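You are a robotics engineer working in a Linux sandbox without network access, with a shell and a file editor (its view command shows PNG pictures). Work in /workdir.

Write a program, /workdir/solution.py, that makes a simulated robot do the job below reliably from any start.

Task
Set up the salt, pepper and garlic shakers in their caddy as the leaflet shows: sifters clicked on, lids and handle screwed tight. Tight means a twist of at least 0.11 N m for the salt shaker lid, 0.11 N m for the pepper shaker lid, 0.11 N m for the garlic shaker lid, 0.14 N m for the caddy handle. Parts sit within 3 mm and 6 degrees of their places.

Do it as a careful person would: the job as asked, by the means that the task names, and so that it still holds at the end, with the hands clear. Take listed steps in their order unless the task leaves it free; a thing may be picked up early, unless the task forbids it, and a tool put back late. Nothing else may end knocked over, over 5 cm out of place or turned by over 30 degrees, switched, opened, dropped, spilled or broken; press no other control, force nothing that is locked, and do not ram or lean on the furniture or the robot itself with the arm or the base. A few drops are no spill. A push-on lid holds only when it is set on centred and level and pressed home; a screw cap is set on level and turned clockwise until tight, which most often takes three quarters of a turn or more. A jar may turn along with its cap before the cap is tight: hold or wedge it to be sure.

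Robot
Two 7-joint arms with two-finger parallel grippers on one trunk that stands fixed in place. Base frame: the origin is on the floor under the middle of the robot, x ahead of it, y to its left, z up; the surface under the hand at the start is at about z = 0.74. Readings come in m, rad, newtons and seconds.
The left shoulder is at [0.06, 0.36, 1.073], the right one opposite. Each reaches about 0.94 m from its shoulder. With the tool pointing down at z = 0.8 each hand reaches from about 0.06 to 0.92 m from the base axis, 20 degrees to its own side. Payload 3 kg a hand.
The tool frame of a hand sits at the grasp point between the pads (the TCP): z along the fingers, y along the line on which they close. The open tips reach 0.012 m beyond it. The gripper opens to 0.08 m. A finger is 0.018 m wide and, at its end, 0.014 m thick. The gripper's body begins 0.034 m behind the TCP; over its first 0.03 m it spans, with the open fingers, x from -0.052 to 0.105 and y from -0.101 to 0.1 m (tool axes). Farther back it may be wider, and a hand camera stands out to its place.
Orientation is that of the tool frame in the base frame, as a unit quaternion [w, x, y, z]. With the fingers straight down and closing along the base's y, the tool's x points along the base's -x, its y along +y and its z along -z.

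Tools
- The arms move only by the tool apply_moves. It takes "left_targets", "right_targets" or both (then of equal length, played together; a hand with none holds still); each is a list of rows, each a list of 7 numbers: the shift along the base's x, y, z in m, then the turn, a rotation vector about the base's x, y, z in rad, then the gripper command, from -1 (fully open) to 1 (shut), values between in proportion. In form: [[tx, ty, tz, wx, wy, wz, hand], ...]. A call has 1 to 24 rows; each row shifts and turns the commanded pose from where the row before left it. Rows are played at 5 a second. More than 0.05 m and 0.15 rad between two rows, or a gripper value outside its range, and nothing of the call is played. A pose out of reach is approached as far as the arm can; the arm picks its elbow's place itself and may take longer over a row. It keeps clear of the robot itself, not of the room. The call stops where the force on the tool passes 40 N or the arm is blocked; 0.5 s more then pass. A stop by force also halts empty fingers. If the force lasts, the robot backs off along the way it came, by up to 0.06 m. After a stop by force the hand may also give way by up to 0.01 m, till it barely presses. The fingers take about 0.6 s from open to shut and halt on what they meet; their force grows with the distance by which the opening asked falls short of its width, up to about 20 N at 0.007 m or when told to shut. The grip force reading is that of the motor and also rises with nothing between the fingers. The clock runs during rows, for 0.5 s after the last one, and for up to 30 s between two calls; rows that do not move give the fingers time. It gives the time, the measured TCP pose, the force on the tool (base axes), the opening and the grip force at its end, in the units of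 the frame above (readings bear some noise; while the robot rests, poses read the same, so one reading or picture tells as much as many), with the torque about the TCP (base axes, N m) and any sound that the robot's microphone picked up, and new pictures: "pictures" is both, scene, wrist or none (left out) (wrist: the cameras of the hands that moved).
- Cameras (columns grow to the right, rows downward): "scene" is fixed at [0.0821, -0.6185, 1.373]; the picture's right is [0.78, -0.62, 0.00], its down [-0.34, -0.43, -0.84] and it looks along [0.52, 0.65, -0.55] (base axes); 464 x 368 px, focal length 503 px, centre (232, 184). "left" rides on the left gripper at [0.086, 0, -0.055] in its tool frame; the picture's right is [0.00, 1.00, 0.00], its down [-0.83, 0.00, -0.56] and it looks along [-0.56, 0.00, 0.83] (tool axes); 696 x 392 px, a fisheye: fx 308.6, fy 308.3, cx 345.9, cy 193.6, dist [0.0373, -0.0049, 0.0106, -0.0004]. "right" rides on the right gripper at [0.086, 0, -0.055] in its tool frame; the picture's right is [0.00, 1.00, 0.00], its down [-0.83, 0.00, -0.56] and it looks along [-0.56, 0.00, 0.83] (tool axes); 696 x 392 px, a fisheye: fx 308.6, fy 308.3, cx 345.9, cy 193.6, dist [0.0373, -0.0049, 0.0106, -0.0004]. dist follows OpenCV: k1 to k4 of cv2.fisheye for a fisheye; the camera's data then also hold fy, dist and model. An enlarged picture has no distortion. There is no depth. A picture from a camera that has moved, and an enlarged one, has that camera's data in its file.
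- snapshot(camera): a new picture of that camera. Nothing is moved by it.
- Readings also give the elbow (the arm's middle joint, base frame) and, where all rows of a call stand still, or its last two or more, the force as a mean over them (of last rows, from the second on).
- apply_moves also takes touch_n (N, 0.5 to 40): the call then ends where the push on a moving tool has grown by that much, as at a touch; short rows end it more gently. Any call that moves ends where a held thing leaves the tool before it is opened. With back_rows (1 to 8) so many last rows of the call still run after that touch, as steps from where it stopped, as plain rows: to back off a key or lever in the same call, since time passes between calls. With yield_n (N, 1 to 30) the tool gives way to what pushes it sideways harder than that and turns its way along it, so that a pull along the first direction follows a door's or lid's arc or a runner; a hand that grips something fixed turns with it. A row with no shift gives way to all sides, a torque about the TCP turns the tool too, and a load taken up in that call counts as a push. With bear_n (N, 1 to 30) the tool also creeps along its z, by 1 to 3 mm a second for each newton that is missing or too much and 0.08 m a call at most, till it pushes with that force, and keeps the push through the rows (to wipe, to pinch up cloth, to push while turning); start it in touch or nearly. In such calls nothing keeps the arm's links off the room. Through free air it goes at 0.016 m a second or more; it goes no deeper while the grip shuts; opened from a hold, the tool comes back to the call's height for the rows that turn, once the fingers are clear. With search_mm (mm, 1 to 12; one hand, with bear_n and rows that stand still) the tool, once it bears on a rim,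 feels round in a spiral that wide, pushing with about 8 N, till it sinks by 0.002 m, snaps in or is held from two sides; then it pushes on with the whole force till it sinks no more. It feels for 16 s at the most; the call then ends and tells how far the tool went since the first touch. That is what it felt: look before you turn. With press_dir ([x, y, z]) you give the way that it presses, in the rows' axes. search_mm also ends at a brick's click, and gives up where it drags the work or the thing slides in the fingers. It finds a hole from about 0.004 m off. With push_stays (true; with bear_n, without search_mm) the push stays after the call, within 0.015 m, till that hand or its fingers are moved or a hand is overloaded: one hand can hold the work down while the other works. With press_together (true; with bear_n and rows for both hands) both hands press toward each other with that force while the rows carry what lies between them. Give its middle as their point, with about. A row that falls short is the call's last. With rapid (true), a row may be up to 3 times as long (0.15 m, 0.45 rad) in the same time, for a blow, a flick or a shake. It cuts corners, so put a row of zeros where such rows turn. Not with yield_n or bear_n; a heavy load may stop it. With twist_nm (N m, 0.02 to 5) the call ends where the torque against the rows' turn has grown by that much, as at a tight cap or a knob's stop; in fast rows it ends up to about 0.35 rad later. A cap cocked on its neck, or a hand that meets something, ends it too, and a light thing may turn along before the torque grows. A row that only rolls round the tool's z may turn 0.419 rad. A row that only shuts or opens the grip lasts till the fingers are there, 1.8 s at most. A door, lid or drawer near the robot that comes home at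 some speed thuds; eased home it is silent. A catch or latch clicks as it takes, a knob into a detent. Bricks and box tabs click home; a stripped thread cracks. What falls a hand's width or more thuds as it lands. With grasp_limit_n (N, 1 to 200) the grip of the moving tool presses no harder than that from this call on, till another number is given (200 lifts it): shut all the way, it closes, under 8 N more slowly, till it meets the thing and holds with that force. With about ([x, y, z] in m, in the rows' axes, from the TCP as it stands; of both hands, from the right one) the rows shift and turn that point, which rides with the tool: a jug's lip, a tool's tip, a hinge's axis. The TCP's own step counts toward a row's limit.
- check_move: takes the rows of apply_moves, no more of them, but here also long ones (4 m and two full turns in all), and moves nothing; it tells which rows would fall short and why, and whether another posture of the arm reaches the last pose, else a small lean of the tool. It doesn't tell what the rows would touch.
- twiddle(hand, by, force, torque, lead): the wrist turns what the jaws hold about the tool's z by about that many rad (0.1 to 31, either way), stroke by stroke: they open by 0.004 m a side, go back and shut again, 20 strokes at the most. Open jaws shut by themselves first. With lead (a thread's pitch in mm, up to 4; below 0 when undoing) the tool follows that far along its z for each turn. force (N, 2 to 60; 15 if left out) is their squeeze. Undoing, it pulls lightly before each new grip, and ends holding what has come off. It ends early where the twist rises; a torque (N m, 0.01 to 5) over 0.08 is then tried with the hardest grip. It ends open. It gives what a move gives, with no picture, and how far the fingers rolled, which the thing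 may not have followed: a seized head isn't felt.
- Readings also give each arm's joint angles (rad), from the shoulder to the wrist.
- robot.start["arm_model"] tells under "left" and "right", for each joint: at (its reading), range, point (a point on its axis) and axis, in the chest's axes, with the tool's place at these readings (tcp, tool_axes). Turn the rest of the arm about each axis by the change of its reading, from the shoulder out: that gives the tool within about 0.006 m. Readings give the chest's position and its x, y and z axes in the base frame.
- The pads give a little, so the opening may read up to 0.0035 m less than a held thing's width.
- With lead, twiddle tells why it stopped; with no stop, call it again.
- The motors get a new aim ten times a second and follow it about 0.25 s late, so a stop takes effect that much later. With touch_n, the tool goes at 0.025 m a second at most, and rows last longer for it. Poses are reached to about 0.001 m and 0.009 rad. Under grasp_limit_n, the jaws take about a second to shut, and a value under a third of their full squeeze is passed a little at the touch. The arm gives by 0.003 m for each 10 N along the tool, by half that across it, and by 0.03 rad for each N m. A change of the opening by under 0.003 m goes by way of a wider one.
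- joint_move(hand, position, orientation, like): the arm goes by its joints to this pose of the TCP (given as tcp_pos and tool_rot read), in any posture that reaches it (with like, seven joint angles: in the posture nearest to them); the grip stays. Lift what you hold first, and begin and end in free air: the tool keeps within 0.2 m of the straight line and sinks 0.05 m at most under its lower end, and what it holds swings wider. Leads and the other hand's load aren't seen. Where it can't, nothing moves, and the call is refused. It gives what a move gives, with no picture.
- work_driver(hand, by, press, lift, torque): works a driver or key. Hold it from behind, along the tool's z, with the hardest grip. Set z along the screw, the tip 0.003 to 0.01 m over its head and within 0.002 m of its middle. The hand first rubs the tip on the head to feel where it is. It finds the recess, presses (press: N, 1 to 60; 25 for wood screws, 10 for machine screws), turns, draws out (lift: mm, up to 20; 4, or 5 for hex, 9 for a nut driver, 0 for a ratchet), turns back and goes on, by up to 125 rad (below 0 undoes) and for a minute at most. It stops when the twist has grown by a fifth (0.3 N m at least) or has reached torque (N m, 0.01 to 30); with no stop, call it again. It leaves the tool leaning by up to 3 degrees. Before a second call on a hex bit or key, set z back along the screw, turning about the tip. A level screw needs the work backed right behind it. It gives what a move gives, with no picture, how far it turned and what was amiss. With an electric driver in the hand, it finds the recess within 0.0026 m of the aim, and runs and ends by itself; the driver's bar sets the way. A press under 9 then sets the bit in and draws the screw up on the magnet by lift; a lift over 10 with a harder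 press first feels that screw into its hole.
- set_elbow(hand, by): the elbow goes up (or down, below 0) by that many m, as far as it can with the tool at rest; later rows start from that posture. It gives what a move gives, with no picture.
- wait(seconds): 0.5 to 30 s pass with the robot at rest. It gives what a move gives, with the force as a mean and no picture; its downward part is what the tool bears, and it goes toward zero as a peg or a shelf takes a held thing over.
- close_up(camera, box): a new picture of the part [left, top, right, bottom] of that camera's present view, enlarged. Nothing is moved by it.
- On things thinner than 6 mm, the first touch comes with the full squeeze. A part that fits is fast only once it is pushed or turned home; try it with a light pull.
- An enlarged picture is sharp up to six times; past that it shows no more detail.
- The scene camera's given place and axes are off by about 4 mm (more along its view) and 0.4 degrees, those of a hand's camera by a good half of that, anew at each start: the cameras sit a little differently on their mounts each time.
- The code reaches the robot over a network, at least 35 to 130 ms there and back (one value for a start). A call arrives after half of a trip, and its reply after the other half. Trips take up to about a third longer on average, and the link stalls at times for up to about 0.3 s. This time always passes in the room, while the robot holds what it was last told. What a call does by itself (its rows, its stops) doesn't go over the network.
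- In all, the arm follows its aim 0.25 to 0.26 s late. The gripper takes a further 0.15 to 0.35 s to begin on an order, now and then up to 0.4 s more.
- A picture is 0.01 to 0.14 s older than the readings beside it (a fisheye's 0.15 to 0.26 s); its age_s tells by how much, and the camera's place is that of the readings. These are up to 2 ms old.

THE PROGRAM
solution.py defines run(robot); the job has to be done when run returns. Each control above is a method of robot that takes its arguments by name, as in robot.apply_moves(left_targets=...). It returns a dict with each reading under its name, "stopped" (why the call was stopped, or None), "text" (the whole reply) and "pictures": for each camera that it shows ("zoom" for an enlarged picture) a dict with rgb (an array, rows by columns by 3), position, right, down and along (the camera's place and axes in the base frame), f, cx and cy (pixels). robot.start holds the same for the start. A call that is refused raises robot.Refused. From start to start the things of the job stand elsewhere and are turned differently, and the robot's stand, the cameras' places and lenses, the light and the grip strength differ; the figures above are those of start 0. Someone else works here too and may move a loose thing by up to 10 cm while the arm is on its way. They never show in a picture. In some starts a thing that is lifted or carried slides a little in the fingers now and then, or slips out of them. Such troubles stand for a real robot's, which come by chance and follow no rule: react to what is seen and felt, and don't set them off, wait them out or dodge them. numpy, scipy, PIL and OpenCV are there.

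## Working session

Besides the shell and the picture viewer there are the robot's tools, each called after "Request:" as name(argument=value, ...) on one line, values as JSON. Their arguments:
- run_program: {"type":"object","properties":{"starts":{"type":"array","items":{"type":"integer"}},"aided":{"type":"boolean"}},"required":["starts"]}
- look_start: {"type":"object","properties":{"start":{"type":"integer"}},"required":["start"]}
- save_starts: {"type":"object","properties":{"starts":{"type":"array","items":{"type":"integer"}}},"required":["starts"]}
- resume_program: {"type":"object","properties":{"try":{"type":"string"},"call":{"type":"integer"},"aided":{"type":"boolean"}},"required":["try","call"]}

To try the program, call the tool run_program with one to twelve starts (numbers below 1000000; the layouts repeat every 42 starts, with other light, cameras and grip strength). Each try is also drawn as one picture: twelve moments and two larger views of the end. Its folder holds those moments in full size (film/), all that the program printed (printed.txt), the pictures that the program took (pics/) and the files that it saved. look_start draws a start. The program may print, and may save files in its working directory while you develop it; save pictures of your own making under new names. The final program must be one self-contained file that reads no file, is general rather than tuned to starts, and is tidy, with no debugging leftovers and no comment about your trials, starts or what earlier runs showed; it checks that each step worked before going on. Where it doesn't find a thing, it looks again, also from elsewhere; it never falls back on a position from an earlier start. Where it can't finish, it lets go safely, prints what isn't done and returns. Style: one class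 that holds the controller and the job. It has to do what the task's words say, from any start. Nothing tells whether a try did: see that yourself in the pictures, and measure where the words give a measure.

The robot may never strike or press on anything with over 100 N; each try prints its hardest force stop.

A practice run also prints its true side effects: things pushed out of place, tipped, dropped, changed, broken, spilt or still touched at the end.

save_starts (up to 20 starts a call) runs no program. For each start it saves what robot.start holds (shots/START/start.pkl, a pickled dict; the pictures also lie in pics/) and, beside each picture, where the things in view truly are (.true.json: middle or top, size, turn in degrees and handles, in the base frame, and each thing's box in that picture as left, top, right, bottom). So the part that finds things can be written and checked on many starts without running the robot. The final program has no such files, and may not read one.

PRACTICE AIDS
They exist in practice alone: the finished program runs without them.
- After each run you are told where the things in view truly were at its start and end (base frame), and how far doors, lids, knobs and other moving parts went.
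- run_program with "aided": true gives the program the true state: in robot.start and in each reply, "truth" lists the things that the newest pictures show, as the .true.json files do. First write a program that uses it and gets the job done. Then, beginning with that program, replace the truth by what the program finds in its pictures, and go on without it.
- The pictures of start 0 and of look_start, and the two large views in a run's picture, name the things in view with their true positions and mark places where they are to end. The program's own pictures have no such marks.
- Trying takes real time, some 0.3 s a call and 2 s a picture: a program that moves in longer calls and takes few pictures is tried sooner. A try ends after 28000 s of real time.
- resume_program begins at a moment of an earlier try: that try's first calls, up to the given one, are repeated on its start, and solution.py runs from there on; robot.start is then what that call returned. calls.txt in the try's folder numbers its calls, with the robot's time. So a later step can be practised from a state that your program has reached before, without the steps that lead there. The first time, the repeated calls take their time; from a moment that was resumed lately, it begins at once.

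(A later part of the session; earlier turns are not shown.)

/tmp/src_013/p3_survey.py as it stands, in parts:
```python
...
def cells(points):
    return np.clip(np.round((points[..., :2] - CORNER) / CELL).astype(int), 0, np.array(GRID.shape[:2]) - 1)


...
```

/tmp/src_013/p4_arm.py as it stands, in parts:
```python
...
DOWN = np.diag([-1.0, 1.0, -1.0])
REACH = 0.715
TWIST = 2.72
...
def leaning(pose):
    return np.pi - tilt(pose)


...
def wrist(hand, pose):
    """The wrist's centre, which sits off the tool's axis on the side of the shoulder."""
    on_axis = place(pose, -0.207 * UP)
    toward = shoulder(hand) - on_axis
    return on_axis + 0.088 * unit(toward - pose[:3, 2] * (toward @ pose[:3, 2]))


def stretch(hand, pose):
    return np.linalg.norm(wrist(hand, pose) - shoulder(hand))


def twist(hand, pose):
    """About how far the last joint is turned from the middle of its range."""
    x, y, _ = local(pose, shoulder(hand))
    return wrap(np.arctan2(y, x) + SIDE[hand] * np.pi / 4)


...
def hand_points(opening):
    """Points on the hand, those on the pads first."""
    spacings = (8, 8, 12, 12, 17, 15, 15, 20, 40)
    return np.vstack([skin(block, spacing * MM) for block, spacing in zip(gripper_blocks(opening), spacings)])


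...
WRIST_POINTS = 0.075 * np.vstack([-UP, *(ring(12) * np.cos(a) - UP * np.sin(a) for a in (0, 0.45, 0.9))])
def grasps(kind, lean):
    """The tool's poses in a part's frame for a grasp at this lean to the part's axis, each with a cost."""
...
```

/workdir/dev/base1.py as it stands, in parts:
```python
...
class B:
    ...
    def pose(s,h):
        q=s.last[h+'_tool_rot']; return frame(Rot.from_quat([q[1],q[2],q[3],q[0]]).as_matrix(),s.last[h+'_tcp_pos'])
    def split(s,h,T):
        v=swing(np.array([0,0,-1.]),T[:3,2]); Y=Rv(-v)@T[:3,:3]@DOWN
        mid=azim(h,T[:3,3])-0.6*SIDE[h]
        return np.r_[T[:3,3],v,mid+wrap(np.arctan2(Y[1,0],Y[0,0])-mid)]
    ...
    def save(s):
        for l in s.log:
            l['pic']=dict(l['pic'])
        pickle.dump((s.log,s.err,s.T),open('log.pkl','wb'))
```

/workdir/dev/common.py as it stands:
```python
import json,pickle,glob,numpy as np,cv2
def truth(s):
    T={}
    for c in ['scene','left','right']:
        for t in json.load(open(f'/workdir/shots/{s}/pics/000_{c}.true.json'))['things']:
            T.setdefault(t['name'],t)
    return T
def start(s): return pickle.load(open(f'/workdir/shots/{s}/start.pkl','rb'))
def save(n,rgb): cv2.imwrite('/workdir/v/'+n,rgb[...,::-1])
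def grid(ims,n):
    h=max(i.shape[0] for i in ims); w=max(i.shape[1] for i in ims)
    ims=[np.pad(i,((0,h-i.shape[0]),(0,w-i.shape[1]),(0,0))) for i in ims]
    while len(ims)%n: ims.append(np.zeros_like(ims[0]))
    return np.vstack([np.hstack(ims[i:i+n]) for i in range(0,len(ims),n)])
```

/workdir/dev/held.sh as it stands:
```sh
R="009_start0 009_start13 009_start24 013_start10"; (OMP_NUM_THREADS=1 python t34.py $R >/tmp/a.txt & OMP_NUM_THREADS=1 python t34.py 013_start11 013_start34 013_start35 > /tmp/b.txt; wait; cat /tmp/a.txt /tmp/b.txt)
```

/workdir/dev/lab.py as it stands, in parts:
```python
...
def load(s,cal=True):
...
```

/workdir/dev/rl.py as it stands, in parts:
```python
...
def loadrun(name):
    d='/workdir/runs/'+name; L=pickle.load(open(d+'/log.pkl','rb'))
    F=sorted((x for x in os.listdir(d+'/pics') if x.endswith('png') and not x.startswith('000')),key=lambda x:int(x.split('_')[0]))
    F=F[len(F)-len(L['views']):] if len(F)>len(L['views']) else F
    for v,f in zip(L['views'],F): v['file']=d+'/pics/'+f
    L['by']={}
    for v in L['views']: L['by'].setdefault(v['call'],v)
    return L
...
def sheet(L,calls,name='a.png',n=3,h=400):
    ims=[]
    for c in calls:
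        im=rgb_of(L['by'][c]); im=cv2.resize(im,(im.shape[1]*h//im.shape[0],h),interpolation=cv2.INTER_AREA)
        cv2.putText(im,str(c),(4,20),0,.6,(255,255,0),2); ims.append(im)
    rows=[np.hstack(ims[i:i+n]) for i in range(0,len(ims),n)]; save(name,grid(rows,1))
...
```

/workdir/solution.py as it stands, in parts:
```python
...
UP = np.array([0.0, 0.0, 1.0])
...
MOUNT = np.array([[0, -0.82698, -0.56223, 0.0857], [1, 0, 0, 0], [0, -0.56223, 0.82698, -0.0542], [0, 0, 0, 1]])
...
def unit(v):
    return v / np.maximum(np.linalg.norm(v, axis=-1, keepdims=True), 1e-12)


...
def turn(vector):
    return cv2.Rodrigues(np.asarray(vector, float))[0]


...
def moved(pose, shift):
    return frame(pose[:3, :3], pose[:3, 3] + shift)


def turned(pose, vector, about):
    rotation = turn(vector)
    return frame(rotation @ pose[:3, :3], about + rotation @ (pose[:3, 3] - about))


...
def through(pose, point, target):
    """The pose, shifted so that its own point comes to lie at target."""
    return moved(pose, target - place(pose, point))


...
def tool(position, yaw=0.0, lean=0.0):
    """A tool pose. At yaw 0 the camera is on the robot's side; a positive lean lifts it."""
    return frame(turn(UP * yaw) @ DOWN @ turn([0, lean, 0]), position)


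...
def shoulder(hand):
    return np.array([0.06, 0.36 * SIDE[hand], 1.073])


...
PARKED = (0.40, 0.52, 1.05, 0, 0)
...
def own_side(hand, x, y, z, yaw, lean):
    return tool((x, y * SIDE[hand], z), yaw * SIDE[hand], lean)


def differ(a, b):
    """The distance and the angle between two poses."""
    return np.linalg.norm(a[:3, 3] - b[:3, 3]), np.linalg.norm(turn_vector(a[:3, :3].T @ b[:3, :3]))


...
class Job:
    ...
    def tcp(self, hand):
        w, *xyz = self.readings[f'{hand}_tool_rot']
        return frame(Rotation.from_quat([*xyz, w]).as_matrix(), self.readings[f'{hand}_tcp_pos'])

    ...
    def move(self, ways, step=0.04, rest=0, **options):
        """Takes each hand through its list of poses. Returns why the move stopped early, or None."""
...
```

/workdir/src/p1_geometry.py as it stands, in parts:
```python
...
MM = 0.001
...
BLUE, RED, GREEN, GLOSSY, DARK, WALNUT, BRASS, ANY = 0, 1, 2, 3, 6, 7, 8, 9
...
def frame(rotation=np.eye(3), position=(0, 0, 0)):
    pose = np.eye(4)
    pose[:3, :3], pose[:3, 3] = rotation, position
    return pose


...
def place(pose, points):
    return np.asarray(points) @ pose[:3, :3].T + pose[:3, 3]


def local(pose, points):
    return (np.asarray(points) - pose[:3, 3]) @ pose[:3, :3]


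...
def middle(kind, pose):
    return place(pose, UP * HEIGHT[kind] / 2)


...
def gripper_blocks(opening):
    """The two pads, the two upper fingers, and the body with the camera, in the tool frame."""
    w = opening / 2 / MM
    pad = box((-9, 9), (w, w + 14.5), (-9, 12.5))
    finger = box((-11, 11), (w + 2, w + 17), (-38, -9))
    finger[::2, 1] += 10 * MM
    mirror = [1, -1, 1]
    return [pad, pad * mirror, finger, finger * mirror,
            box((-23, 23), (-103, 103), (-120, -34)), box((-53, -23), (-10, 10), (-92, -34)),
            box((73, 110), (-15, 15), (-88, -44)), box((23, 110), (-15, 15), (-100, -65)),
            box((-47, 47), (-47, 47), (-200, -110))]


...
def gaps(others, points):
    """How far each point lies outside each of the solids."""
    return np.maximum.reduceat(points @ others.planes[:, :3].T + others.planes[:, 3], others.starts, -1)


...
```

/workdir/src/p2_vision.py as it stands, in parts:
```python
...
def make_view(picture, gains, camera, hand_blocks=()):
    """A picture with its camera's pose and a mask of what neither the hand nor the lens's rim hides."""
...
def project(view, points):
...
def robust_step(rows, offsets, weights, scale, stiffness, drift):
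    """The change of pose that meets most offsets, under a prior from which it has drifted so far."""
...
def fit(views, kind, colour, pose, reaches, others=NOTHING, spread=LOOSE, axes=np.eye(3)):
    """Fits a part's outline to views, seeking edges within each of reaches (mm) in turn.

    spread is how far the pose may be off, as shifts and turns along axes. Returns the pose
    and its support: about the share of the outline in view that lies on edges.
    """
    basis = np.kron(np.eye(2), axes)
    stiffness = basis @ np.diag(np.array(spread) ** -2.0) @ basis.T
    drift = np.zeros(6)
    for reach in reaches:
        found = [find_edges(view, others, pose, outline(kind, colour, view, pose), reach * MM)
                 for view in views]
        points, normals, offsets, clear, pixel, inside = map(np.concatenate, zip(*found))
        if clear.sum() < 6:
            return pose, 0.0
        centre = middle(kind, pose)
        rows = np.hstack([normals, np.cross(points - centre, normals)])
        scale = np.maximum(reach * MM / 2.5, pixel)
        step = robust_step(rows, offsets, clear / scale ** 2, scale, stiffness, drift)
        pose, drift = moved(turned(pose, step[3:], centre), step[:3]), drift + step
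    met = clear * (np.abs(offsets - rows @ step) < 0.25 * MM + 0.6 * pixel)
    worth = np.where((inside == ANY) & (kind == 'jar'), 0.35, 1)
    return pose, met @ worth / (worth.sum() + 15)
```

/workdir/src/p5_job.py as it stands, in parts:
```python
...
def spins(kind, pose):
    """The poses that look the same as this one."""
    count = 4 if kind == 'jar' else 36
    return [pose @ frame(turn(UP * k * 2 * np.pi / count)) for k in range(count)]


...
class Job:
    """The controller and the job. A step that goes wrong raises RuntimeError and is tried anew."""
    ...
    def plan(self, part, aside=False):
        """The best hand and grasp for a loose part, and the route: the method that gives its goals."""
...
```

View /workdir/v/a.png

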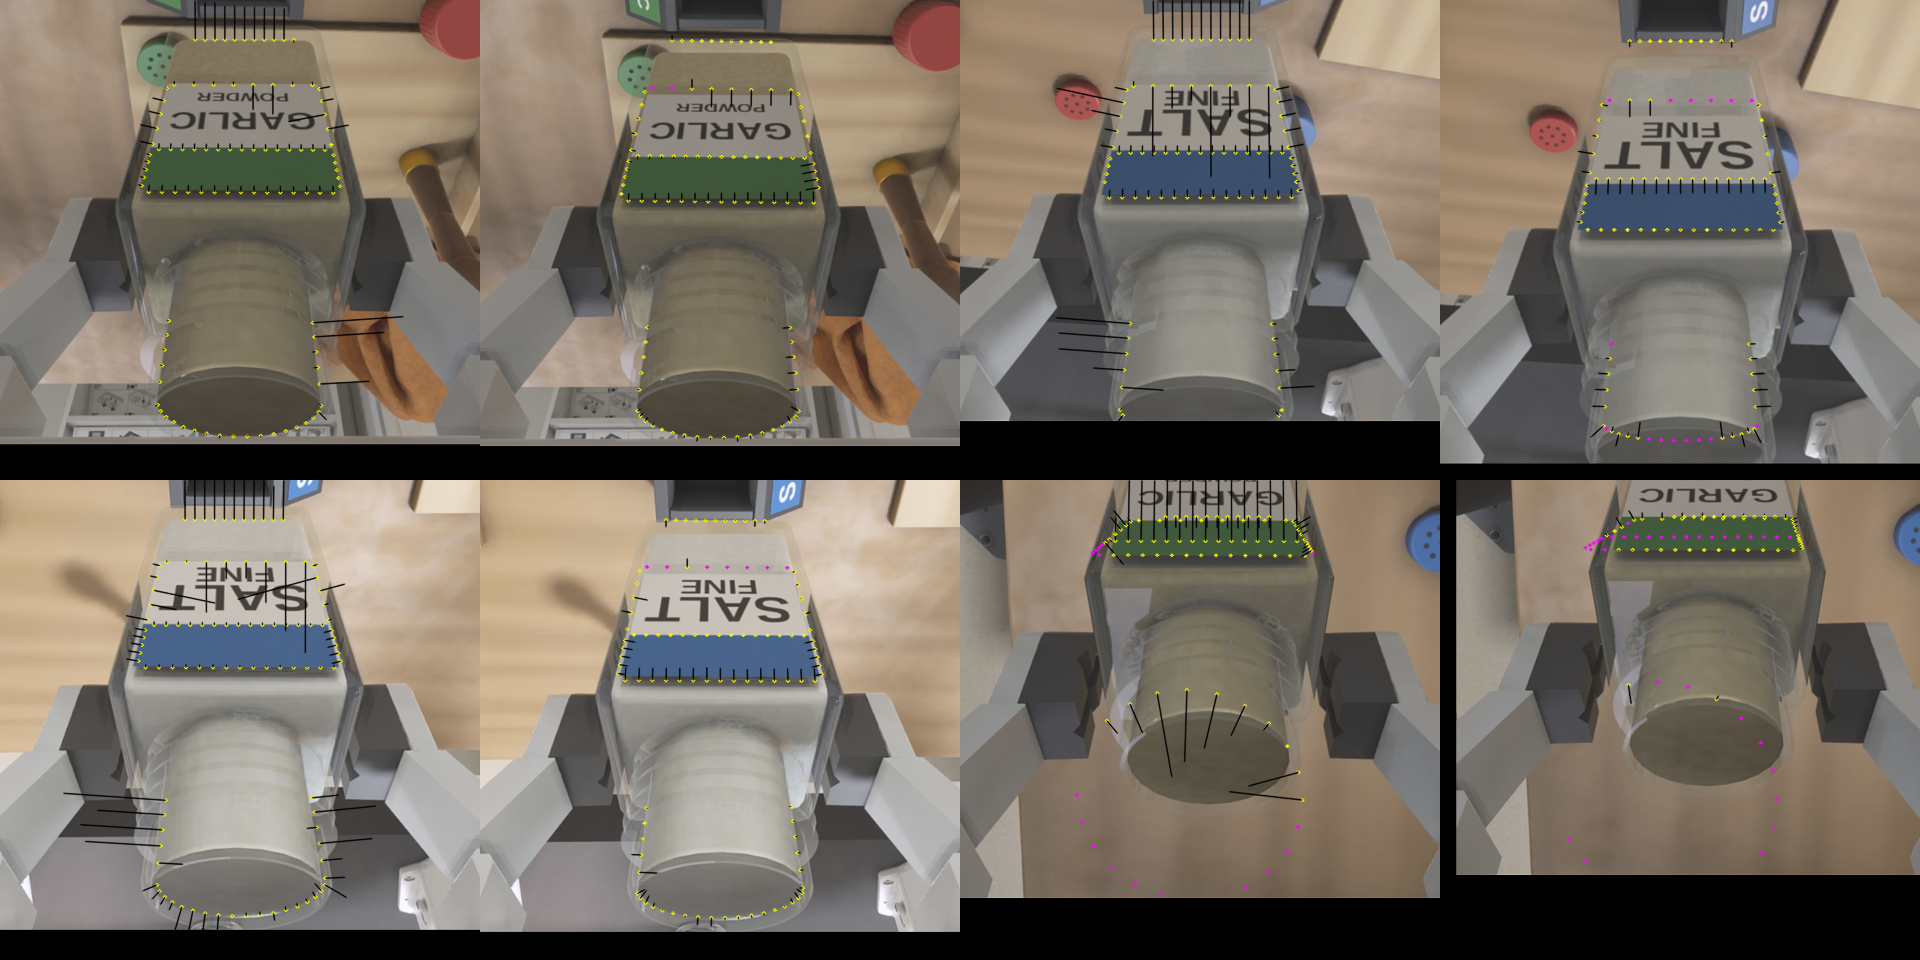

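```bash
cd /workdir && awk '/#10[0-9]|#11[0-9]|#12[0-9]|#13[0-2]/' runs/009_start24/log.txt | cut -c1-220
```

```text
  #100 inspect at(724.7 336.6 786.0) t0.0 ERR(-0.3 -0.4 0.0) tt0 ty-59.0 s0.73 
  #100 plan left seat_goals h65.0 lam-0 lean0 tw-0.21 st0.580  
  #103 inspect at(724.7 336.6 786.0) t0.0 ERR(-0.3 -0.4 0.0) tt0 ty-59.0 s0.73 
  #105 inspect at(724.8 336.6 786.0) t0.0 ERR(-0.2 -0.4 -0.0) tt0 ty-59.0 s0.84 
   #106 [141] apply_m left p[0.7248, 0.337, 0.8123] F[0.1, -0.6, -0.8] M[-0.02, 0.01, 0.01] w0.0546 
   #107 [142] apply_m left p[0.725, 0.3359, 0.8038] F[0.1, -0.3, 0.2] M[0.0, -0.01, 0.01] w0.0546 
  #107 reach_for off(0.2 -0.7 -1.2)  
  #108 set_grip 0.046  
  #111 find salt shaker lid  at(622.1 -281.8 762.5) t0.0 ERR(-0.9 0.2 0.5) tt0 ty1.0; garlic shaker lid  at(555.1 -274.9 762.5) t0.0 ERR(-0.9 0.1 0.5) tt0 ty-15.0 s0.21 
!! #112 [148] measure_held: the garlic shaker is not seen in the fingers best 0.24
  #116 measure_held at(380.8 -19.0 946.9) t27.8 ERR(-0.2 1.0 19.9) tt2 ty-90.0 tcp-in-part(7.9 0.3 55.7) axis[ 0.4653 -0.043  -0.8841] s0.30 
  #119 measure_held at(381.2 -18.4 938.7) t7.4 ERR(1.2 -6.4 14.7) tt26 ty-91.0 tcp-in-part(8.3 0.2 60.8) axis[ 0.3546 -0.0853 -0.9311] s0.35 
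   #121 [158] apply_m left p[0.38, -0.0271, 0.8204] F[-0.4, -0.4, -1.0] M[-0.02, -0.03, 0.02] w0.0452 stopped in row 1 (left hand): touch
   #122 [159] apply_m left p[0.3798, -0.0274, 0.8204] F[-0.8, -0.4, 0.2] M[-0.05, -0.07, -0.05] w0.0452 stopped in row 1 (left hand): touch
  #122 lower True off(-0.4 0.9 19.6)  
  #124 plan left seat_goals h65.0 lam-0 lean0 tw0.09 st0.410  
  #126 find garlic shaker  at(373.7 54.2 799.8) t147.6 ERR(-0.3 50.2 13.8) tt0 ty-91.0; pepper sifter  at(737.2 -9.2 745.5) t0.0 ERR(-1.8 -1.2 0.5) tt0 ty-99.0 s0.55 
!! #127 [164] inspect: the garlic shaker is not where it was best 0.36
  #129 find garlic shaker LOST at(373.7 54.2 799.8) t147.6 ERR(-0.3 50.2 13.8) tt0 ty-91.0 s0.44 
```

```bash
cd /workdir && python - <<'E'
f='src/p2_vision.py'; s=open(f).read()
s=s.replace('''        step = robust_step(rows, offsets, clear / scale ** 2, scale, stiffness, drift)
''','''        faint = (inside == ANY) & (kind == 'jar')
        trust = clear * np.where(faint, np.minimum(np.maximum(1.5 * MM, 3 * pixel) / (reach * MM), 1) ** 3, 1)
        step = robust_step(rows, offsets, trust / scale ** 2, scale, stiffness, drift)
''').replace("np.where((inside == ANY) & (kind == 'jar'), 0.35, 1)","np.where(faint, 0.35, 1)")
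open(f,'w').write(s)
E
cd dev; sh held.sh; cat t18.py | head -40
```

```text
009_start0 99 garlic shaker True [0.1 2.5 1.2] t1.3/0 s0 0.65 max 0.65 prior [ 0.3 -0.1 -2. ] age 0
jar 19 median err 0.64 support [0.65 0.76 0.79]
sifter 12 median err 1.34 support [0.66 0.67 0.72]
lid 14 median err 0.96 support [0.58 0.62 0.71]
handle 5 median err 0.97 support [0.51 0.52 0.66]
013_start34 23 garlic shaker True [ 1.4  1.5 -0. ] t94.0/91 s0 0.43 max 0.43 prior [-2.  -1.3 -2.5] age 0
013_start35 43 garlic shaker True [-0.6  0.2 -6.1] t1.0/15 s0 0.57 max 0.57 prior [ 0.2  0.1 -6.7] age 0
013_start35 59 garlic shaker True [-1.1 -0.  -6.3] t0.1/15 s0 0.61 max 0.61 prior [-0.1 -0.2 -6.5] age 0
013_start35 67 garlic shaker True [-0.2 -1.2 -7.7] t2.0/19 s0 0.49 max 0.54 prior [-0.9  0.1 -8.7] age 0
013_start35 76 garlic shaker True [-0.7 -0.1 -7.4] t2.8/20 s0 0.47 max 0.50 prior [ 1.7 -2.2 -8.5] age 0
jar 26 median err 0.96 support [0.43 0.55 0.73]
sifter 11 median err 1.24 support [0.66 0.66 0.71]
lid 4 median err 0.88 support [0.63 0.66 0.72]
handle 1 median err 0.95 support [0.66 0.66 0.66]
from lab import *
import sys
for s in (map(int,sys.argv[1:]) if sys.argv[1:] else S):
    log,T,M=load(s)
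    V=[l['view'] for l in log if l['tag']=='survey']
    leaf=find_leaflet(V); slabs,rails=find_boards(V); L=solids(leaf); O=solids(leaf+rails)
    t1=time.time(); P=parts_of(T)
    F=search(V,P,[],L,O)
    print('start',s,'%.1fs'%(time.time()-t1),'found',len(F),' '.join('%.2f'%f[0] for f in F))
    for sc,p,q in F:
        t=T[p.name]; e=np.linalg.norm(middle(p.kind,q)-t['centre'])*1e3; dt=np.degrees(tilt(q))-t['tilt']
        if e>3.5 or abs(dt)>7 or sc<.4: print('   ',p.name,'t',t['tilt'],'score %.2f e %.1f dt %.0f'%(sc,e,dt))
```

```bash
cd /workdir/dev && (OMP_NUM_THREADS=1 python t18.py 0 2 10 11 16 19 > /tmp/a.txt 2>&1 & OMP_NUM_THREADS=1 python t18.py 23 25 30 34 35 41 > /tmp/b.txt 2>&1; wait; cat /tmp/a.txt /tmp/b.txt | cut -c1-170)
```

```text
start 0 17.7s found 11 0.74 0.84 0.83 0.82 0.81 0.78 0.75 0.74 0.72 0.70 0.68
start 2 17.2s found 11 0.75 0.91 0.82 0.81 0.74 0.74 0.71 0.68 0.66 0.64 0.59
    salt shaker t 87 score 0.68 e 3.6 dt -0
start 10 17.5s found 11 0.60 0.89 0.78 0.74 0.72 0.68 0.68 0.64 0.63 0.52 0.50
    caddy handle t 89 score 0.72 e 3.8 dt -0
    pepper sifter t 25 score 0.68 e 5.1 dt -6
start 11 19.8s found 11 0.67 0.81 0.80 0.78 0.76 0.76 0.69 0.65 0.64 0.64 0.58
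start 16 19.7s found 11 0.55 0.89 0.82 0.82 0.75 0.75 0.69 0.65 0.64 0.60 0.60
start 19 18.2s found 11 0.71 0.80 0.80 0.78 0.72 0.66 0.66 0.65 0.63 0.62 0.51
start 23 18.1s found 11 0.47 0.74 0.72 0.72 0.70 0.66 0.65 0.65 0.64 0.58 0.53
    salt shaker t 15 score 0.70 e 5.9 dt -5
start 25 17.2s found 11 0.68 0.81 0.80 0.79 0.79 0.79 0.78 0.75 0.72 0.68 0.61
    salt sifter t 0 score 0.79 e 2.8 dt 18
start 30 17.8s found 11 0.51 0.80 0.77 0.73 0.70 0.68 0.67 0.67 0.65 0.60 0.56
    pepper shaker lid t 0 score 0.67 e 1.1 dt 8
start 34 18.5s found 11 0.55 0.82 0.77 0.75 0.73 0.72 0.70 0.68 0.64 0.64 0.63
start 35 20.5s found 11 0.54 0.82 0.79 0.76 0.76 0.74 0.72 0.72 0.68 0.66 0.58
start 41 17.8s found 11 0.48 0.84 0.82 0.80 0.79 0.76 0.72 0.71 0.70 0.62 0.57
```

```bash
cd /workdir && sed -n 140,160p runs/013_start11/log.txt | cut -c1-200; grep -n "pepper shaker lid" runs/013_start11/log.txt | head -3; grep -n "#4[0-9]" runs/013_start34/log.txt | cut -c1-200 | head -12
```

```text
  #164 lower True off(-0.2 0.5 0.1)  
  #165 set_grip 0.0634  
  #167 measure salt shaker at(643.3 128.9 796.7) t0.1 ERR(0.3 -0.1 -0.3) tt0 ty114.0 s0.72 
  #167 check_seated at(642.9 128.9 840.3) t0.9 ERR(-0.1 -0.1 0.3) tt0 ty115.0 misfit(0.4 -0.1) True s0.72 
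#167 [268] advance ======== salt shaker lid
  #167 plan_fastening left lean0 tw1.23 st0.540  
  #172 measure salt shaker at(643.1 129.2 797.0) t0.1 ERR(0.1 0.2 -0.0) tt0 ty114.0 s0.73 
   #173 [282] apply_m left p[0.643, 0.128, 0.8525] F[0.0, -0.5, -1.1] M[0.03, -0.03, -0.01] w0.0518 
   #174 [283] apply_m left p[0.6435, 0.1289, 0.8444] F[0.5, 0.5, 0.7] M[-0.01, 0.04, 0.01] w0.0518 
  #174 reach_for off(0.4 -0.3 -0.2)  
   #175 [324] twiddle left p[0.6432, 0.1284, 0.8406] F[-0.7, 0.1, 0.7] M[-0.02, 0.03, 0.03] w0.0641 the twist at the wrist rose to the torque asked for fingers rolled: 9.477 strokes: 5
  #177 measure salt shaker at(644.4 129.5 797.4) t0.1 ERR(0.4 -0.5 0.4) tt0 ty114.0 s0.73 
  #177 check_seated at(644.3 129.4 836.2) t0.3 ERR(0.3 -0.6 0.2) tt0 ty-65.0 misfit(0.3 -4.9) True s0.73 
  #177 fasten fast True s0.81 
#177 [326] advance ======== pepper shaker lid
  #177 plan NONE  
  #177 in_the_way -> None  
!! #177 [326] approach: there is no way to grasp the pepper shaker lid best 0.00
#177 [326] advance ======== pepper shaker lid
  #177 plan NONE  
  #177 in_the_way -> None  
10:      pepper shaker lid  at(924.4 -181.9 752.1) t4.1 ERR(-0.6 2.1 -0.9) tt0 ty-56.0
154:#177 [326] advance ======== pepper shaker lid
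157:!! #177 [326] approach: there is no way to grasp the pepper shaker lid best 0.00
40:  #40 measure_held True at(419.8 -101.3 939.9) t0.2 ERR(0.8 -1.3 -0.1) tt0 ty30.0 tcp-in-part(0.1 -0.8 65.8) axis[-0.7021  0.0022 -0.712 ] s0.64 
41:!! #41 [90] go: the left hand did not arrive: None best 0.00
42:  #45 measure_held True at(501.6 -200.3 939.9) t0.5 ERR(0.6 -1.3 -0.1) tt1 ty30.0 tcp-in-part(-0.1 -0.7 65.5) axis[-0.6946  0.0033 -0.7194] s0.64 
43:   #47 [98] apply_m left p[0.4992, -0.1988, 0.8102] F[0.5, -0.3, -2.0] M[-0.01, 0.0, 0.0] w0.0459 
44:   #48 [99] apply_m left p[0.5003, -0.2, 0.8065] F[-0.2, 0.4, 0.2] M[-0.01, 0.02, -0.01] w0.0459 stopped in row 2 (left hand): touch
45:  #48 lower True off(0.6 -0.7 1.0)  
46:  #49 set_grip 0.0668  
```

```bash
cd /workdir/dev && cat > t37.py <<'E'
from rl import *
L=loadrun('013_start11'); v=L['by'][177]
j=Job(SimpleNamespace(start={'left_tool_rot':[0,0,1,0],'right_tool_rot':[0,0,1,0],'left_tcp_pos':[.5,.3,1],'right_tcp_pos':[.5,-.3,1]}))
j.slabs,j.rails,j.leaflet,j.cloth=L['furniture']
for p in j.parts: p.pose=v['parts'][p.name]; p.lost=False
print(j.leaflet[0].round(3)[:2],[ (r.min(0).round(3),r.max(0).round(3)) for r in j.rails])
p=j.parts[8]; print(p.name); p.pose=frame(position=[.925,-.184,.74])
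room=j.room(p,middle('lid',p.pose)); R=[]
for lean in np.radians(np.arange(15,56,2.5)):
  for g,e in grasps('lid',lean):
    for k,sp in enumerate(spins('lid',p.pose)):
      T=sp@g
      if stretch('right',T)>.722: continue
      pts=np.vstack([place(T,hand_points(.052)),wrist('right',T)+WRIST_POINTS]); G=gaps(room,pts); G[:,3]=1; kk=np.unravel_index(G.argmin(),G.shape)
      r,c=np.moveaxis(cells(pts),-1,0)
      R.append((G.min(),round(np.degrees(lean)),round(g[2,3],3),k*10,round(stretch('right',T),3),round(twist('right',T),2),int(kk[1]),local(T,pts[kk[0]]).round(3),round((j.cloth[r,c]-pts[:,2]).max(),3)))
for r in sorted(R,key=lambda r:-r[0])[:14]: print(*[str(np.round(x,4)) for x in r])
print(len(room.starts), room.margins)
sheet(L,[c for c in L['by'] if c<12][:6],n=2)
E
OMP_NUM_THREADS=1 python t37.py
```

```text
[[ 0.893 -0.141  0.74 ]
 [ 0.893  0.281  0.74 ]] [(array([ 0.842, -0.247,  0.74 ]), array([ 0.856, -0.047,  0.779])), (array([ 0.791, -0.223,  0.74 ]), array([ 0.799, -0.215,  0.759])), (array([0.833, 0.218, 0.74 ]), array([0.854, 0.349, 0.779]))]
pepper shaker lid
0.0016 40 0.029 220 0.719 -3.11 6 [-0.023 -0.071 -0.034] -0.014
0.0005 40 0.029 210 0.714 2.92 4 [ 0.009 -0.041  0.013] -0.014
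0.0 32 0.029 200 0.72 2.58 4 [ 0.009 -0.04   0.013] -0.014
-0.0001 32 0.029 190 0.719 2.32 4 [ 0.011 -0.043 -0.009] -0.014
-0.0002 42 0.029 210 0.712 2.95 6 [-0.023 -0.087 -0.034] -0.014
-0.0002 42 0.029 220 0.717 -3.07 6 [-0.023 -0.071 -0.034] -0.014
-0.0002 38 0.029 210 0.717 2.89 4 [ 0.11  -0.015 -0.044] -0.014
-0.0003 35 0.029 190 0.716 2.31 6 [-0.053 -0.01  -0.049] -0.014
-0.0003 35 0.029 200 0.717 2.59 6 [-0.053 -0.01  -0.048] -0.014
-0.0017 38 0.029 200 0.714 2.61 6 [-0.053 -0.01  -0.049] -0.014
-0.0018 38 0.029 220 0.722 3.13 4 [ 0.11  -0.015 -0.044] -0.014
-0.0019 40 0.029 200 0.712 2.62 6 [-0.053 -0.01  -0.048] -0.014
-0.0019 42 0.029 200 0.71 2.65 6 [-0.053 -0.01  -0.049] -0.014
-0.002 55 0.029 230 0.718 -2.62 6 [-0.023 -0.071 -0.034] 0.005
11 [0.0015 0.0015 0.0015 0.0015 0.005  0.005  0.005  0.005  0.005  0.005  0.005 ]
```

View /workdir/runs/013_start11/film.png

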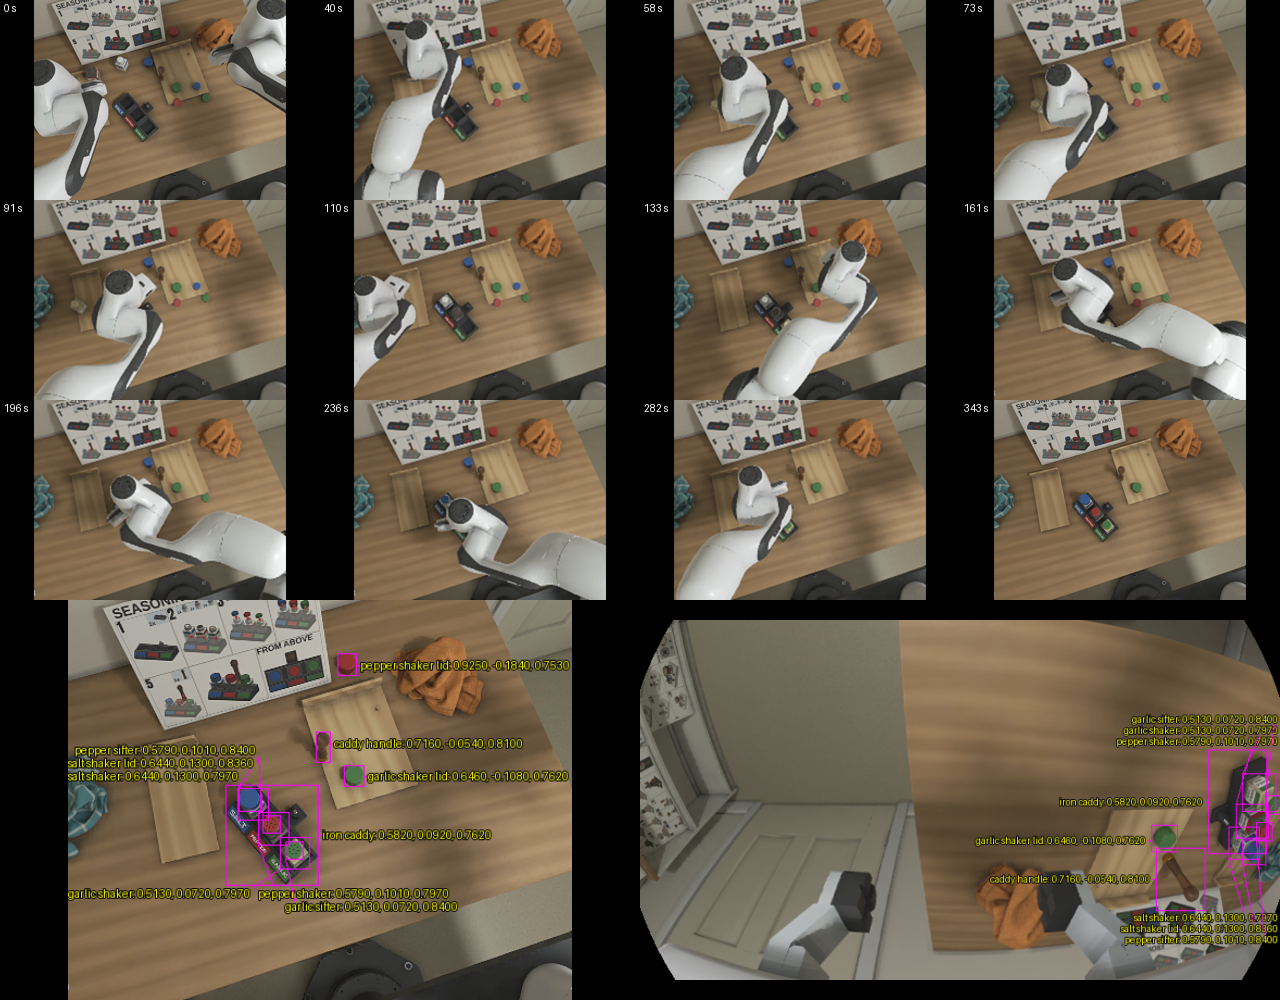

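```bash
cd /workdir && ls runs | tr '\n' ' '; ls dev v | tr '\n' ' '; for d in runs/00[1-7]*; do echo $d $(ls $d/pics | wc -l) $(head -c 150 $d/printed.txt | tr '\n' ' '); done | head -30
```

```text
002_start1 005_start1 006_start0 007_start24 007_start66 008_start0 008_start10 008_start11 008_start16 008_start19 008_start2 008_start23 008_start25 008_start30 008_start34 008_start35 008_start41 009_start0 009_start13 009_start24 010_start13 011_start13 012_start13 013_start10 013_start11 013_start34 013_start35 dev: base0.py base1.py c1.py common.py he0.npy held.sh lab.py m1.py m2.py m3.py m4.py m5.py meas.py pad150.npy pad432.npy refine.py rl.py show1.py t1.py t10.py t11.py t12.py t13.py t14.py t15.py t16.py t17.py t18.py t19.py t2.py t20.py t21.py t22.py t23.py t24.py t3.py t30.py t31.py t32.py t33.py t34.py t35.py t36.py t37.py t4.py t5.py t6.py t7.py t8.py t9.py trace.py  v: a.png b.png c.png sc0.png sc1.png sc2.png sc3.png runs/002_start1 6
runs/005_start1 16 ['Refused', 'start'] 3.87 times; it has an f, cx and cy of its own dict_keys(['zoom']) {'position': array([0.3912, 0.1648, 1.8148]), 'right': array([-
runs/006_start0 46 dict_keys(['stopped', 'text', 'time_s', 'left_tcp_pos', 'left_tool_rot', 'left_force', 'left_ft_torque', 'left_opening', 'left_grip_force', 'left_join
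runs/007_start24 30 wall 1797950588.6637955 [3.5] over: p [0.4707, 0.0804, 0.8803] F [-0.2, 0.0, -0.8] M [-0.03, 0.0, 0.05] open 0.08 0.1 | None [] [('salt shaker', [0.47
runs/007_start66 30 wall 1797950588.6834161 [3.6] over: p [0.4739, 0.0812, 0.8795] F [0.3, 0.2, 0.4] M [-0.04, 0.02, -0.04] open 0.0802 0.1 | None [] [('salt shaker', [0.head: cannot open 'runs/002_start1/printed.txt' for reading: No such file or directory
```

```bash
cd /workdir && cat build.sh && cat > dev/x1.py <<'E'
def experiment(job):
    r = job.robot
    R = tool((0.55, -0.15, 1.0))
    L = tool((0, 0, 0), -np.pi / 2, -0.9); L = through(L, MOUNT[:3, 3], np.array([0.61, 0.19, 1.05]))
    job.move({'right': [R]}); job.move({'left': [L]}, rest=3)
    p = r.close_up(camera='left', box=[250, 100, 450, 300])['pictures']['zoom']
    pickle.dump((p, job.tcp('left'), job.tcp('right')), open('side.pkl', 'wb'))
    job.move({'left': [own_side('left', *PARKED)]})
    for lean, spin in ((32, 190), (35, 195), (27, 190), (22, 190)):
        T = frame(turn(UP * np.radians(spin)), [.925, -.184, .74]) @ grasps('lid', np.radians(lean))[1][0]
        c, s = 0.95 - 0.0, None
        # same reach, turned about the shoulder into free air
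        T = turned(T, UP * -0.35, shoulder('right')); T = moved(T, UP * 0.12)
        for d in (0, .008, .016):
            Q = moved(T, d * unit((T[:3, 3] - shoulder('right')) * [1, 1, 0]))
            globals()['REACH'] = 0.8
            job.move({'right': [Q]}, rest=3)
            print(lean, d, 'st %.4f' % stretch('right', Q), 'got %.4f' % stretch('right', job.tcp('right')), np.round(differ(job.tcp('right'), Q), 4), job.readings['right_joint angles'], job.readings['stopped'], [l for l in job.readings['text'].split('\n') if 'reach' in l or 'short' in l][:1])
    job.move({'right': [own_side('right', *PARKED)]})
    print(job.robot.start['arm_model']['right'])
E
./build.sh dev/x1.py; tail -3 solution.py | cut -c1-100
```

```text
#!/bin/bash
# build.sh [final | extra files...]
cd /workdir
if [ "$1" = final ]; then cat src/p*.py > solution.py; else cat src/p*.py dev/trace.py "$@" > solution.py; fi
python -c "import ast;ast.parse(open('solution.py').read())" && wc -l solution.py
1670 solution.py
            print(lean, d, 'st %.4f' % stretch('right', Q), 'got %.4f' % stretch('right', job.tcp('r
    job.move({'right': [own_side('right', *PARKED)]})
    print(job.robot.start['arm_model']['right'])
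```

Request:
run_program(starts=[11], aided=true)

```text
start 11: the program ran to its end; ended at 35 s after 18 calls; force stops 0; side effects: none; picture: runs/014_start11/film.png
truly, at the start (base frame, m): iron caddy middle [0.582, 0.092, 0.762], turned -156.0 degrees; salt shaker middle [0.827, 0.101, 0.786], turned 141.0 degrees; pepper shaker middle [0.813, 0.241, 0.795], turned 76.0 degrees; garlic shaker middle [0.69, 0.334, 0.795], turned 42.0 degrees; salt sifter middle [0.628, -0.2, 0.754], turned -170.0 degrees; salt shaker lid middle [0.808, -0.019, 0.753], turned 115.0 degrees; pepper sifter middle [0.581, -0.089, 0.753], turned -18.0 degrees; pepper shaker lid middle [0.925, -0.184, 0.753], turned -56.0 degrees; garlic sifter middle [0.564, -0.222, 0.745], turned 17.0 degrees; garlic shaker lid middle [0.646, -0.108, 0.762], turned -92.0 degrees; caddy handle middle [0.716, -0.054, 0.81], turned -127.0 degrees; shaker jar board middle [0.716, 0.289, 0.759], turned -94.0 degrees; shaker lid board middle [0.72, -0.147, 0.759], turned -90.0 degrees; orange t-shirt middle [0.826, -0.383, 0.772], its own corners (two of the hem, then the upper outer ends) [[0.819, -0.304, 0.741], [0.828, -0.376, 0.741], [0.726, -0.432, 0.741], [0.901, -0.328, 0.741]], the middle of its top edge [0.801, -0.467, 0.745], 20% lying open; teal towel middle [0.785, 0.502, 0.765], its own corners [[0.908, 0.478, 0.744], [0.812, 0.512, 0.741], [0.658, 0.552, 0.741], [0.808, 0.578, 0.741]], 19% lying open; seasoning leaflet middle [0.99, 0.075, 0.873], turned -90.0 degrees
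truly, at the end (base frame, m): iron caddy middle [0.582, 0.092, 0.762], turned -156.0 degrees; salt shaker middle [0.827, 0.101, 0.786], turned 141.0 degrees; pepper shaker middle [0.813, 0.241, 0.795], turned 76.0 degrees; garlic shaker middle [0.69, 0.334, 0.795], turned 42.0 degrees; salt sifter middle [0.628, -0.2, 0.754], turned -170.0 degrees; salt shaker lid middle [0.808, -0.019, 0.753], turned 115.0 degrees; pepper sifter middle [0.581, -0.089, 0.753], turned -18.0 degrees; pepper shaker lid middle [0.925, -0.184, 0.753], turned -56.0 degrees; garlic sifter middle [0.564, -0.222, 0.745], turned 17.0 degrees; garlic shaker lid middle [0.646, -0.108, 0.762], turned -92.0 degrees; caddy handle middle [0.716, -0.054, 0.81], turned -127.0 degrees
32 0 st 0.7006 got 0.7013 [0.0017 0.0021] [-0.346, 1.189, 0.377, 0.89, -0.541, 0.569, -2.885] None []
32 0.008 st 0.7085 got 0.7088 [0.0008 0.0021] [-0.328, 1.246, 0.384, 0.787, -0.527, 0.611, -2.916] None []
32 0.016 st 0.7165 got 0.7155 [0.0011 0.0018] [-0.298, 1.318, 0.389, 0.646, -0.508, 0.67, -2.955] None []
35 0 st 0.6951 got 0.6972 [0.0017 0.0118] [-0.393, 1.183, 0.424, 0.944, -0.538, 0.49, -2.986] None []
35 0.008 st 0.7030 got 0.7015 [0.0018 0.0088] [-0.379, 1.218, 0.428, 0.89, -0.536, 0.494, -3.005] None []
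35 0.016 st 0.7110 got 0.7111 [0.0002 0.0061] [-0.346, 1.288, 0.435, 0.745, -0.518, 0.569, -3.047] None []
27 0 st 0.7115 got 0.7111 [0.0011 0.0071] [-0.325, 1.243, 0.4, 0.754, -0.501, 0.731, -2.941] None []
27 0.008 st 0.7194 got 0.7188 [0.0015 0.0019] [-0.248, 1.374, 0.344, 0.49, -0.408, 0.838, -3.019] None []
27 0.016 st 0.7274 got 0.7188 [0.0087 0.0019] [-0.239, 1.398, 0.346, 0.442, -0.403, 0.859, -3.03] None ['right hand out of reach, approached as far as the arm can: row 1 (row 1: the arm is stretched; short by 0.009 m and 0.0 rad)']
22 0 st 0.7240 got 0.7189 [0.0016 0.0454] [-0.246, 1.368, 0.353, 0.48, -0.412, 0.895, -3.023] None []
22 0.008 st 0.7320 got 0.7189 [0.0065 0.0454] [-0.246, 1.368, 0.353, 0.48, -0.412, 0.895, -3.023] None ['right hand out of reach, approached as far as the arm can: row 1 (row 1: the arm is stretched; short by 0.007 m and 0.052 rad)']
22 0.016 st 0.7400 got 0.7189 [0.0153 0.0389] [-0.243, 1.374, 0.347, 0.466, -0.4, 0.909, -3.028] None ['right hand out of reach, approached as far as the arm can: row 1 (row 1: the arm is stretched; short by 0.015 m and 0.035 rad)']
{'at': [0.09704, 0.08395, 0.03665, 2.06211, -0.00367, 0.99554, 0.13561], 'range': [[-2.86234, 2.86234], [-1.72788, 1.72788], [-2.86234, 2.86234], [0.10472, 3.03687], [-2.86234, 2.86234], [-0.57596, 3.12414], [-3.64774, 2.07694]], 'point': [[0.06, -0.36, 0.0], [0.06, -0.36, 0.0], [0.0864, -0.3574, 0.3149], [0.1678, -0.3465, 0.308], [0.5316, -0.2972, 0.1683], [0.5316, -0.2972, 0.1683], [0.6188, -0.2853, 0.0613]], 'axis': [[0.0, 0.0, 1.0], [-0.0969, 0.9953, 0.0], [0.0834, 0.0081, 0.9965], [-0.1332, 0.9911, 0.0031], [0.8314, 0.1134, -0.544], [-0.1352, 0.9908, -0.0001], [0.0, -0.0001, -1.0]], 'slides': [False, False, False, False, False, False, False], 'tcp': [0.6188, -0.2853, -0.0387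], 'tool_axes': [[-1.0, 0.0, 0.0], [0.0, 1.0, -0.0001], [0.0, -0.0001, -1.0]]}
```

```bash
cd /workdir/dev && cat > t38.py <<'E'
from rl import *
p,TL,TR=pickle.load(open('/workdir/runs/014_start11/side.pkl','rb'))
view=make_view(p,np.ones(3,'f4'),TL@MOUNT); im=p['rgb'].copy(); k=1200/im.shape[0]; im=cv2.resize(im,None,fx=k,fy=k,interpolation=cv2.INTER_CUBIC)
for b in gripper_blocks(.08):
    h=cv2.convexHull(np.round((project(view,place(TR,b))+.5)*k).astype('i4')); cv2.polylines(im,[h],True,(255,0,0),1,cv2.LINE_AA)
for x in range(-60,-19,10):
    for z in range(-100,-29,10):
        u=((project(view,place(TR,np.array([x,0,z])*MM))+.5)*k).astype(int); cv2.circle(im,tuple(map(int,u)),2,(0,255,0),-1)
save('a.png',im)
E
python t38.py
```

```text
(no output)
```

View /workdir/v/a.png

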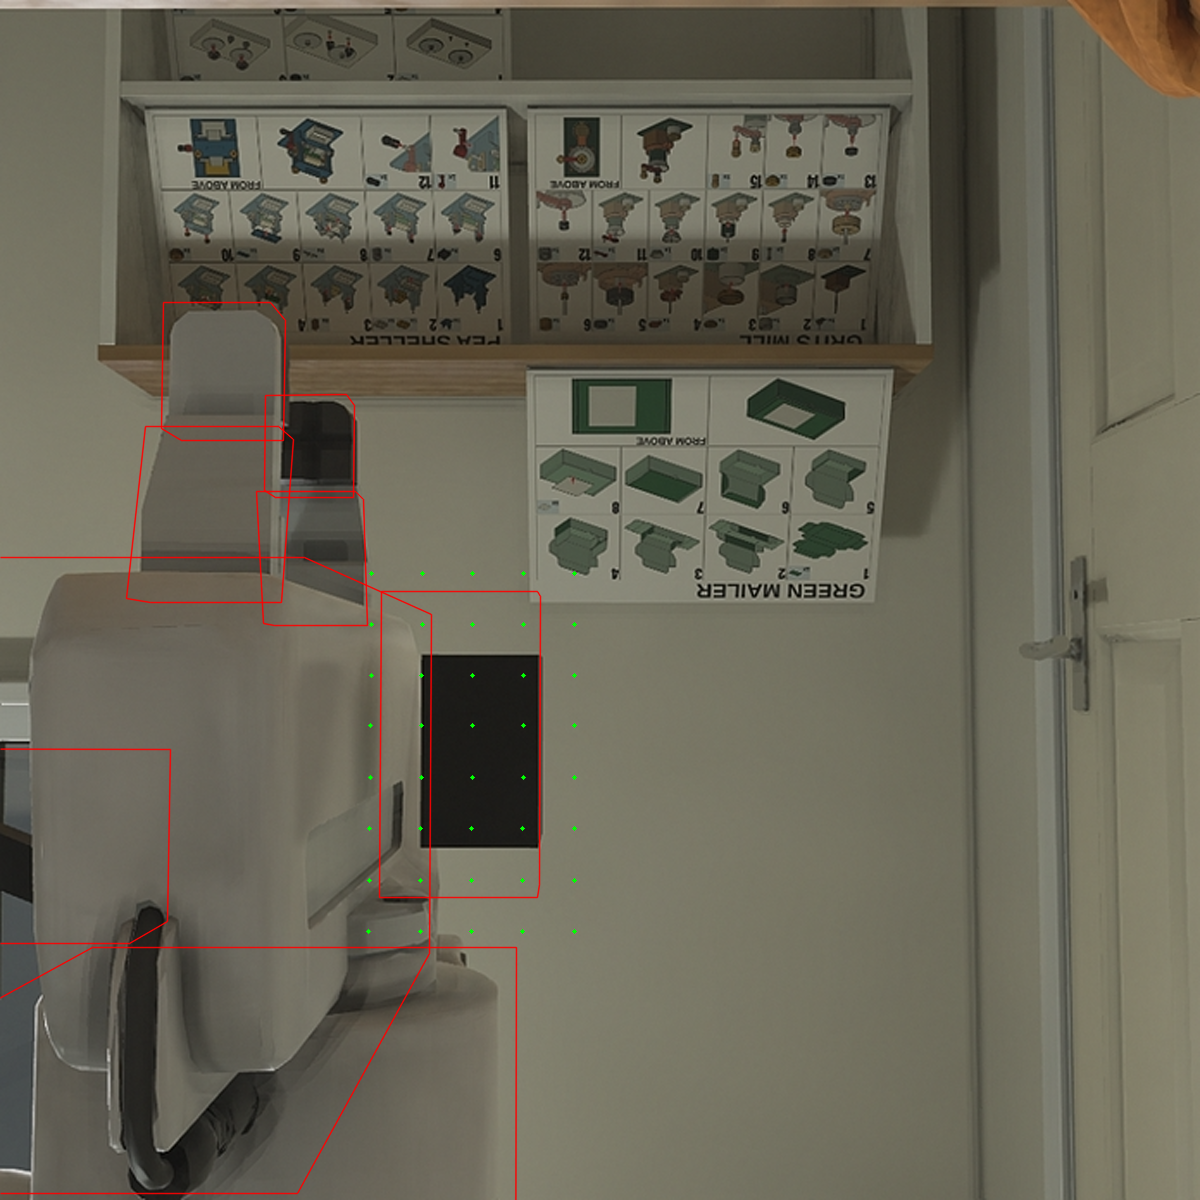

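```bash
cd /workdir && sed -i 's/box((-53, -23), (-10, 10), (-92, -34))/box((-54, -23), (-10, 10), (-86, -45))/' src/p1_geometry.py && sed -i 's/^REACH = 0.715/REACH = 0.717/' src/p4_arm.py && cd dev && sed -i 's/>.722: continue/>.717: continue/; s/^sheet.*//' t37.py && cat >> t37.py <<'E'
pl=j.plan(p); print(pl.cost,pl.hand, pl.hand and (np.degrees(leaning(p.pose@pl.grasp)), pl.grasp[2,3], stretch(pl.hand,p.pose@pl.grasp),twist(pl.hand,p.pose@pl.grasp)))
E
OMP_NUM_THREADS=1 python t37.py
```

```text
[[ 0.893 -0.141  0.74 ]
 [ 0.893  0.281  0.74 ]] [(array([ 0.842, -0.247,  0.74 ]), array([ 0.856, -0.047,  0.779])), (array([ 0.791, -0.223,  0.74 ]), array([ 0.799, -0.215,  0.759])), (array([0.833, 0.218, 0.74 ]), array([0.854, 0.349, 0.779]))]
pepper shaker lid
0.0005 40 0.029 210 0.714 2.92 4 [ 0.009 -0.041  0.013] -0.014
-0.0002 42 0.029 220 0.717 -3.07 6 [-0.023 -0.071 -0.034] -0.014
-0.0002 38 0.029 210 0.717 2.89 4 [ 0.11  -0.015 -0.044] -0.014
-0.0002 35 0.029 200 0.717 2.59 6 [-0.054 -0.01  -0.045] -0.014
-0.0004 38 0.029 200 0.714 2.61 6 [-0.054 -0.01  -0.045] -0.014
-0.0005 40 0.029 200 0.712 2.62 6 [-0.054 -0.01  -0.045] -0.014
-0.0017 35 0.029 190 0.716 2.31 6 [-0.054 -0.01  -0.045] -0.014
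-0.0019 38 0.029 190 0.713 2.31 6 [-0.054 -0.01  -0.045] -0.014
-0.002 40 0.029 190 0.711 2.31 6 [-0.054 -0.01  -0.045] -0.014
-0.002 45 0.029 220 0.715 -3.03 6 [-0.023 -0.071 -0.034] -0.014
-0.0024 40 0.029 180 0.712 2.0 4 [ 0.011 -0.046 -0.019] -0.014
-0.0029 42 0.029 180 0.711 1.97 6 [-0.054 -0.01  -0.059] -0.014
-0.0029 42 0.029 190 0.71 2.3 6 [-0.054 -0.01  -0.059] -0.014
-0.0029 42 0.029 200 0.71 2.65 6 [-0.054 -0.01  -0.059] -0.014
11 [0.0015 0.0015 0.0015 0.0015 0.005  0.005  0.005  0.005  0.005  0.005  0.005 ]
26.783712486633387 right (np.float64(37.50000000000001), np.float64(0.029395769614718927), np.float64(0.7141071627791672), np.float64(2.6076716174119277))
```

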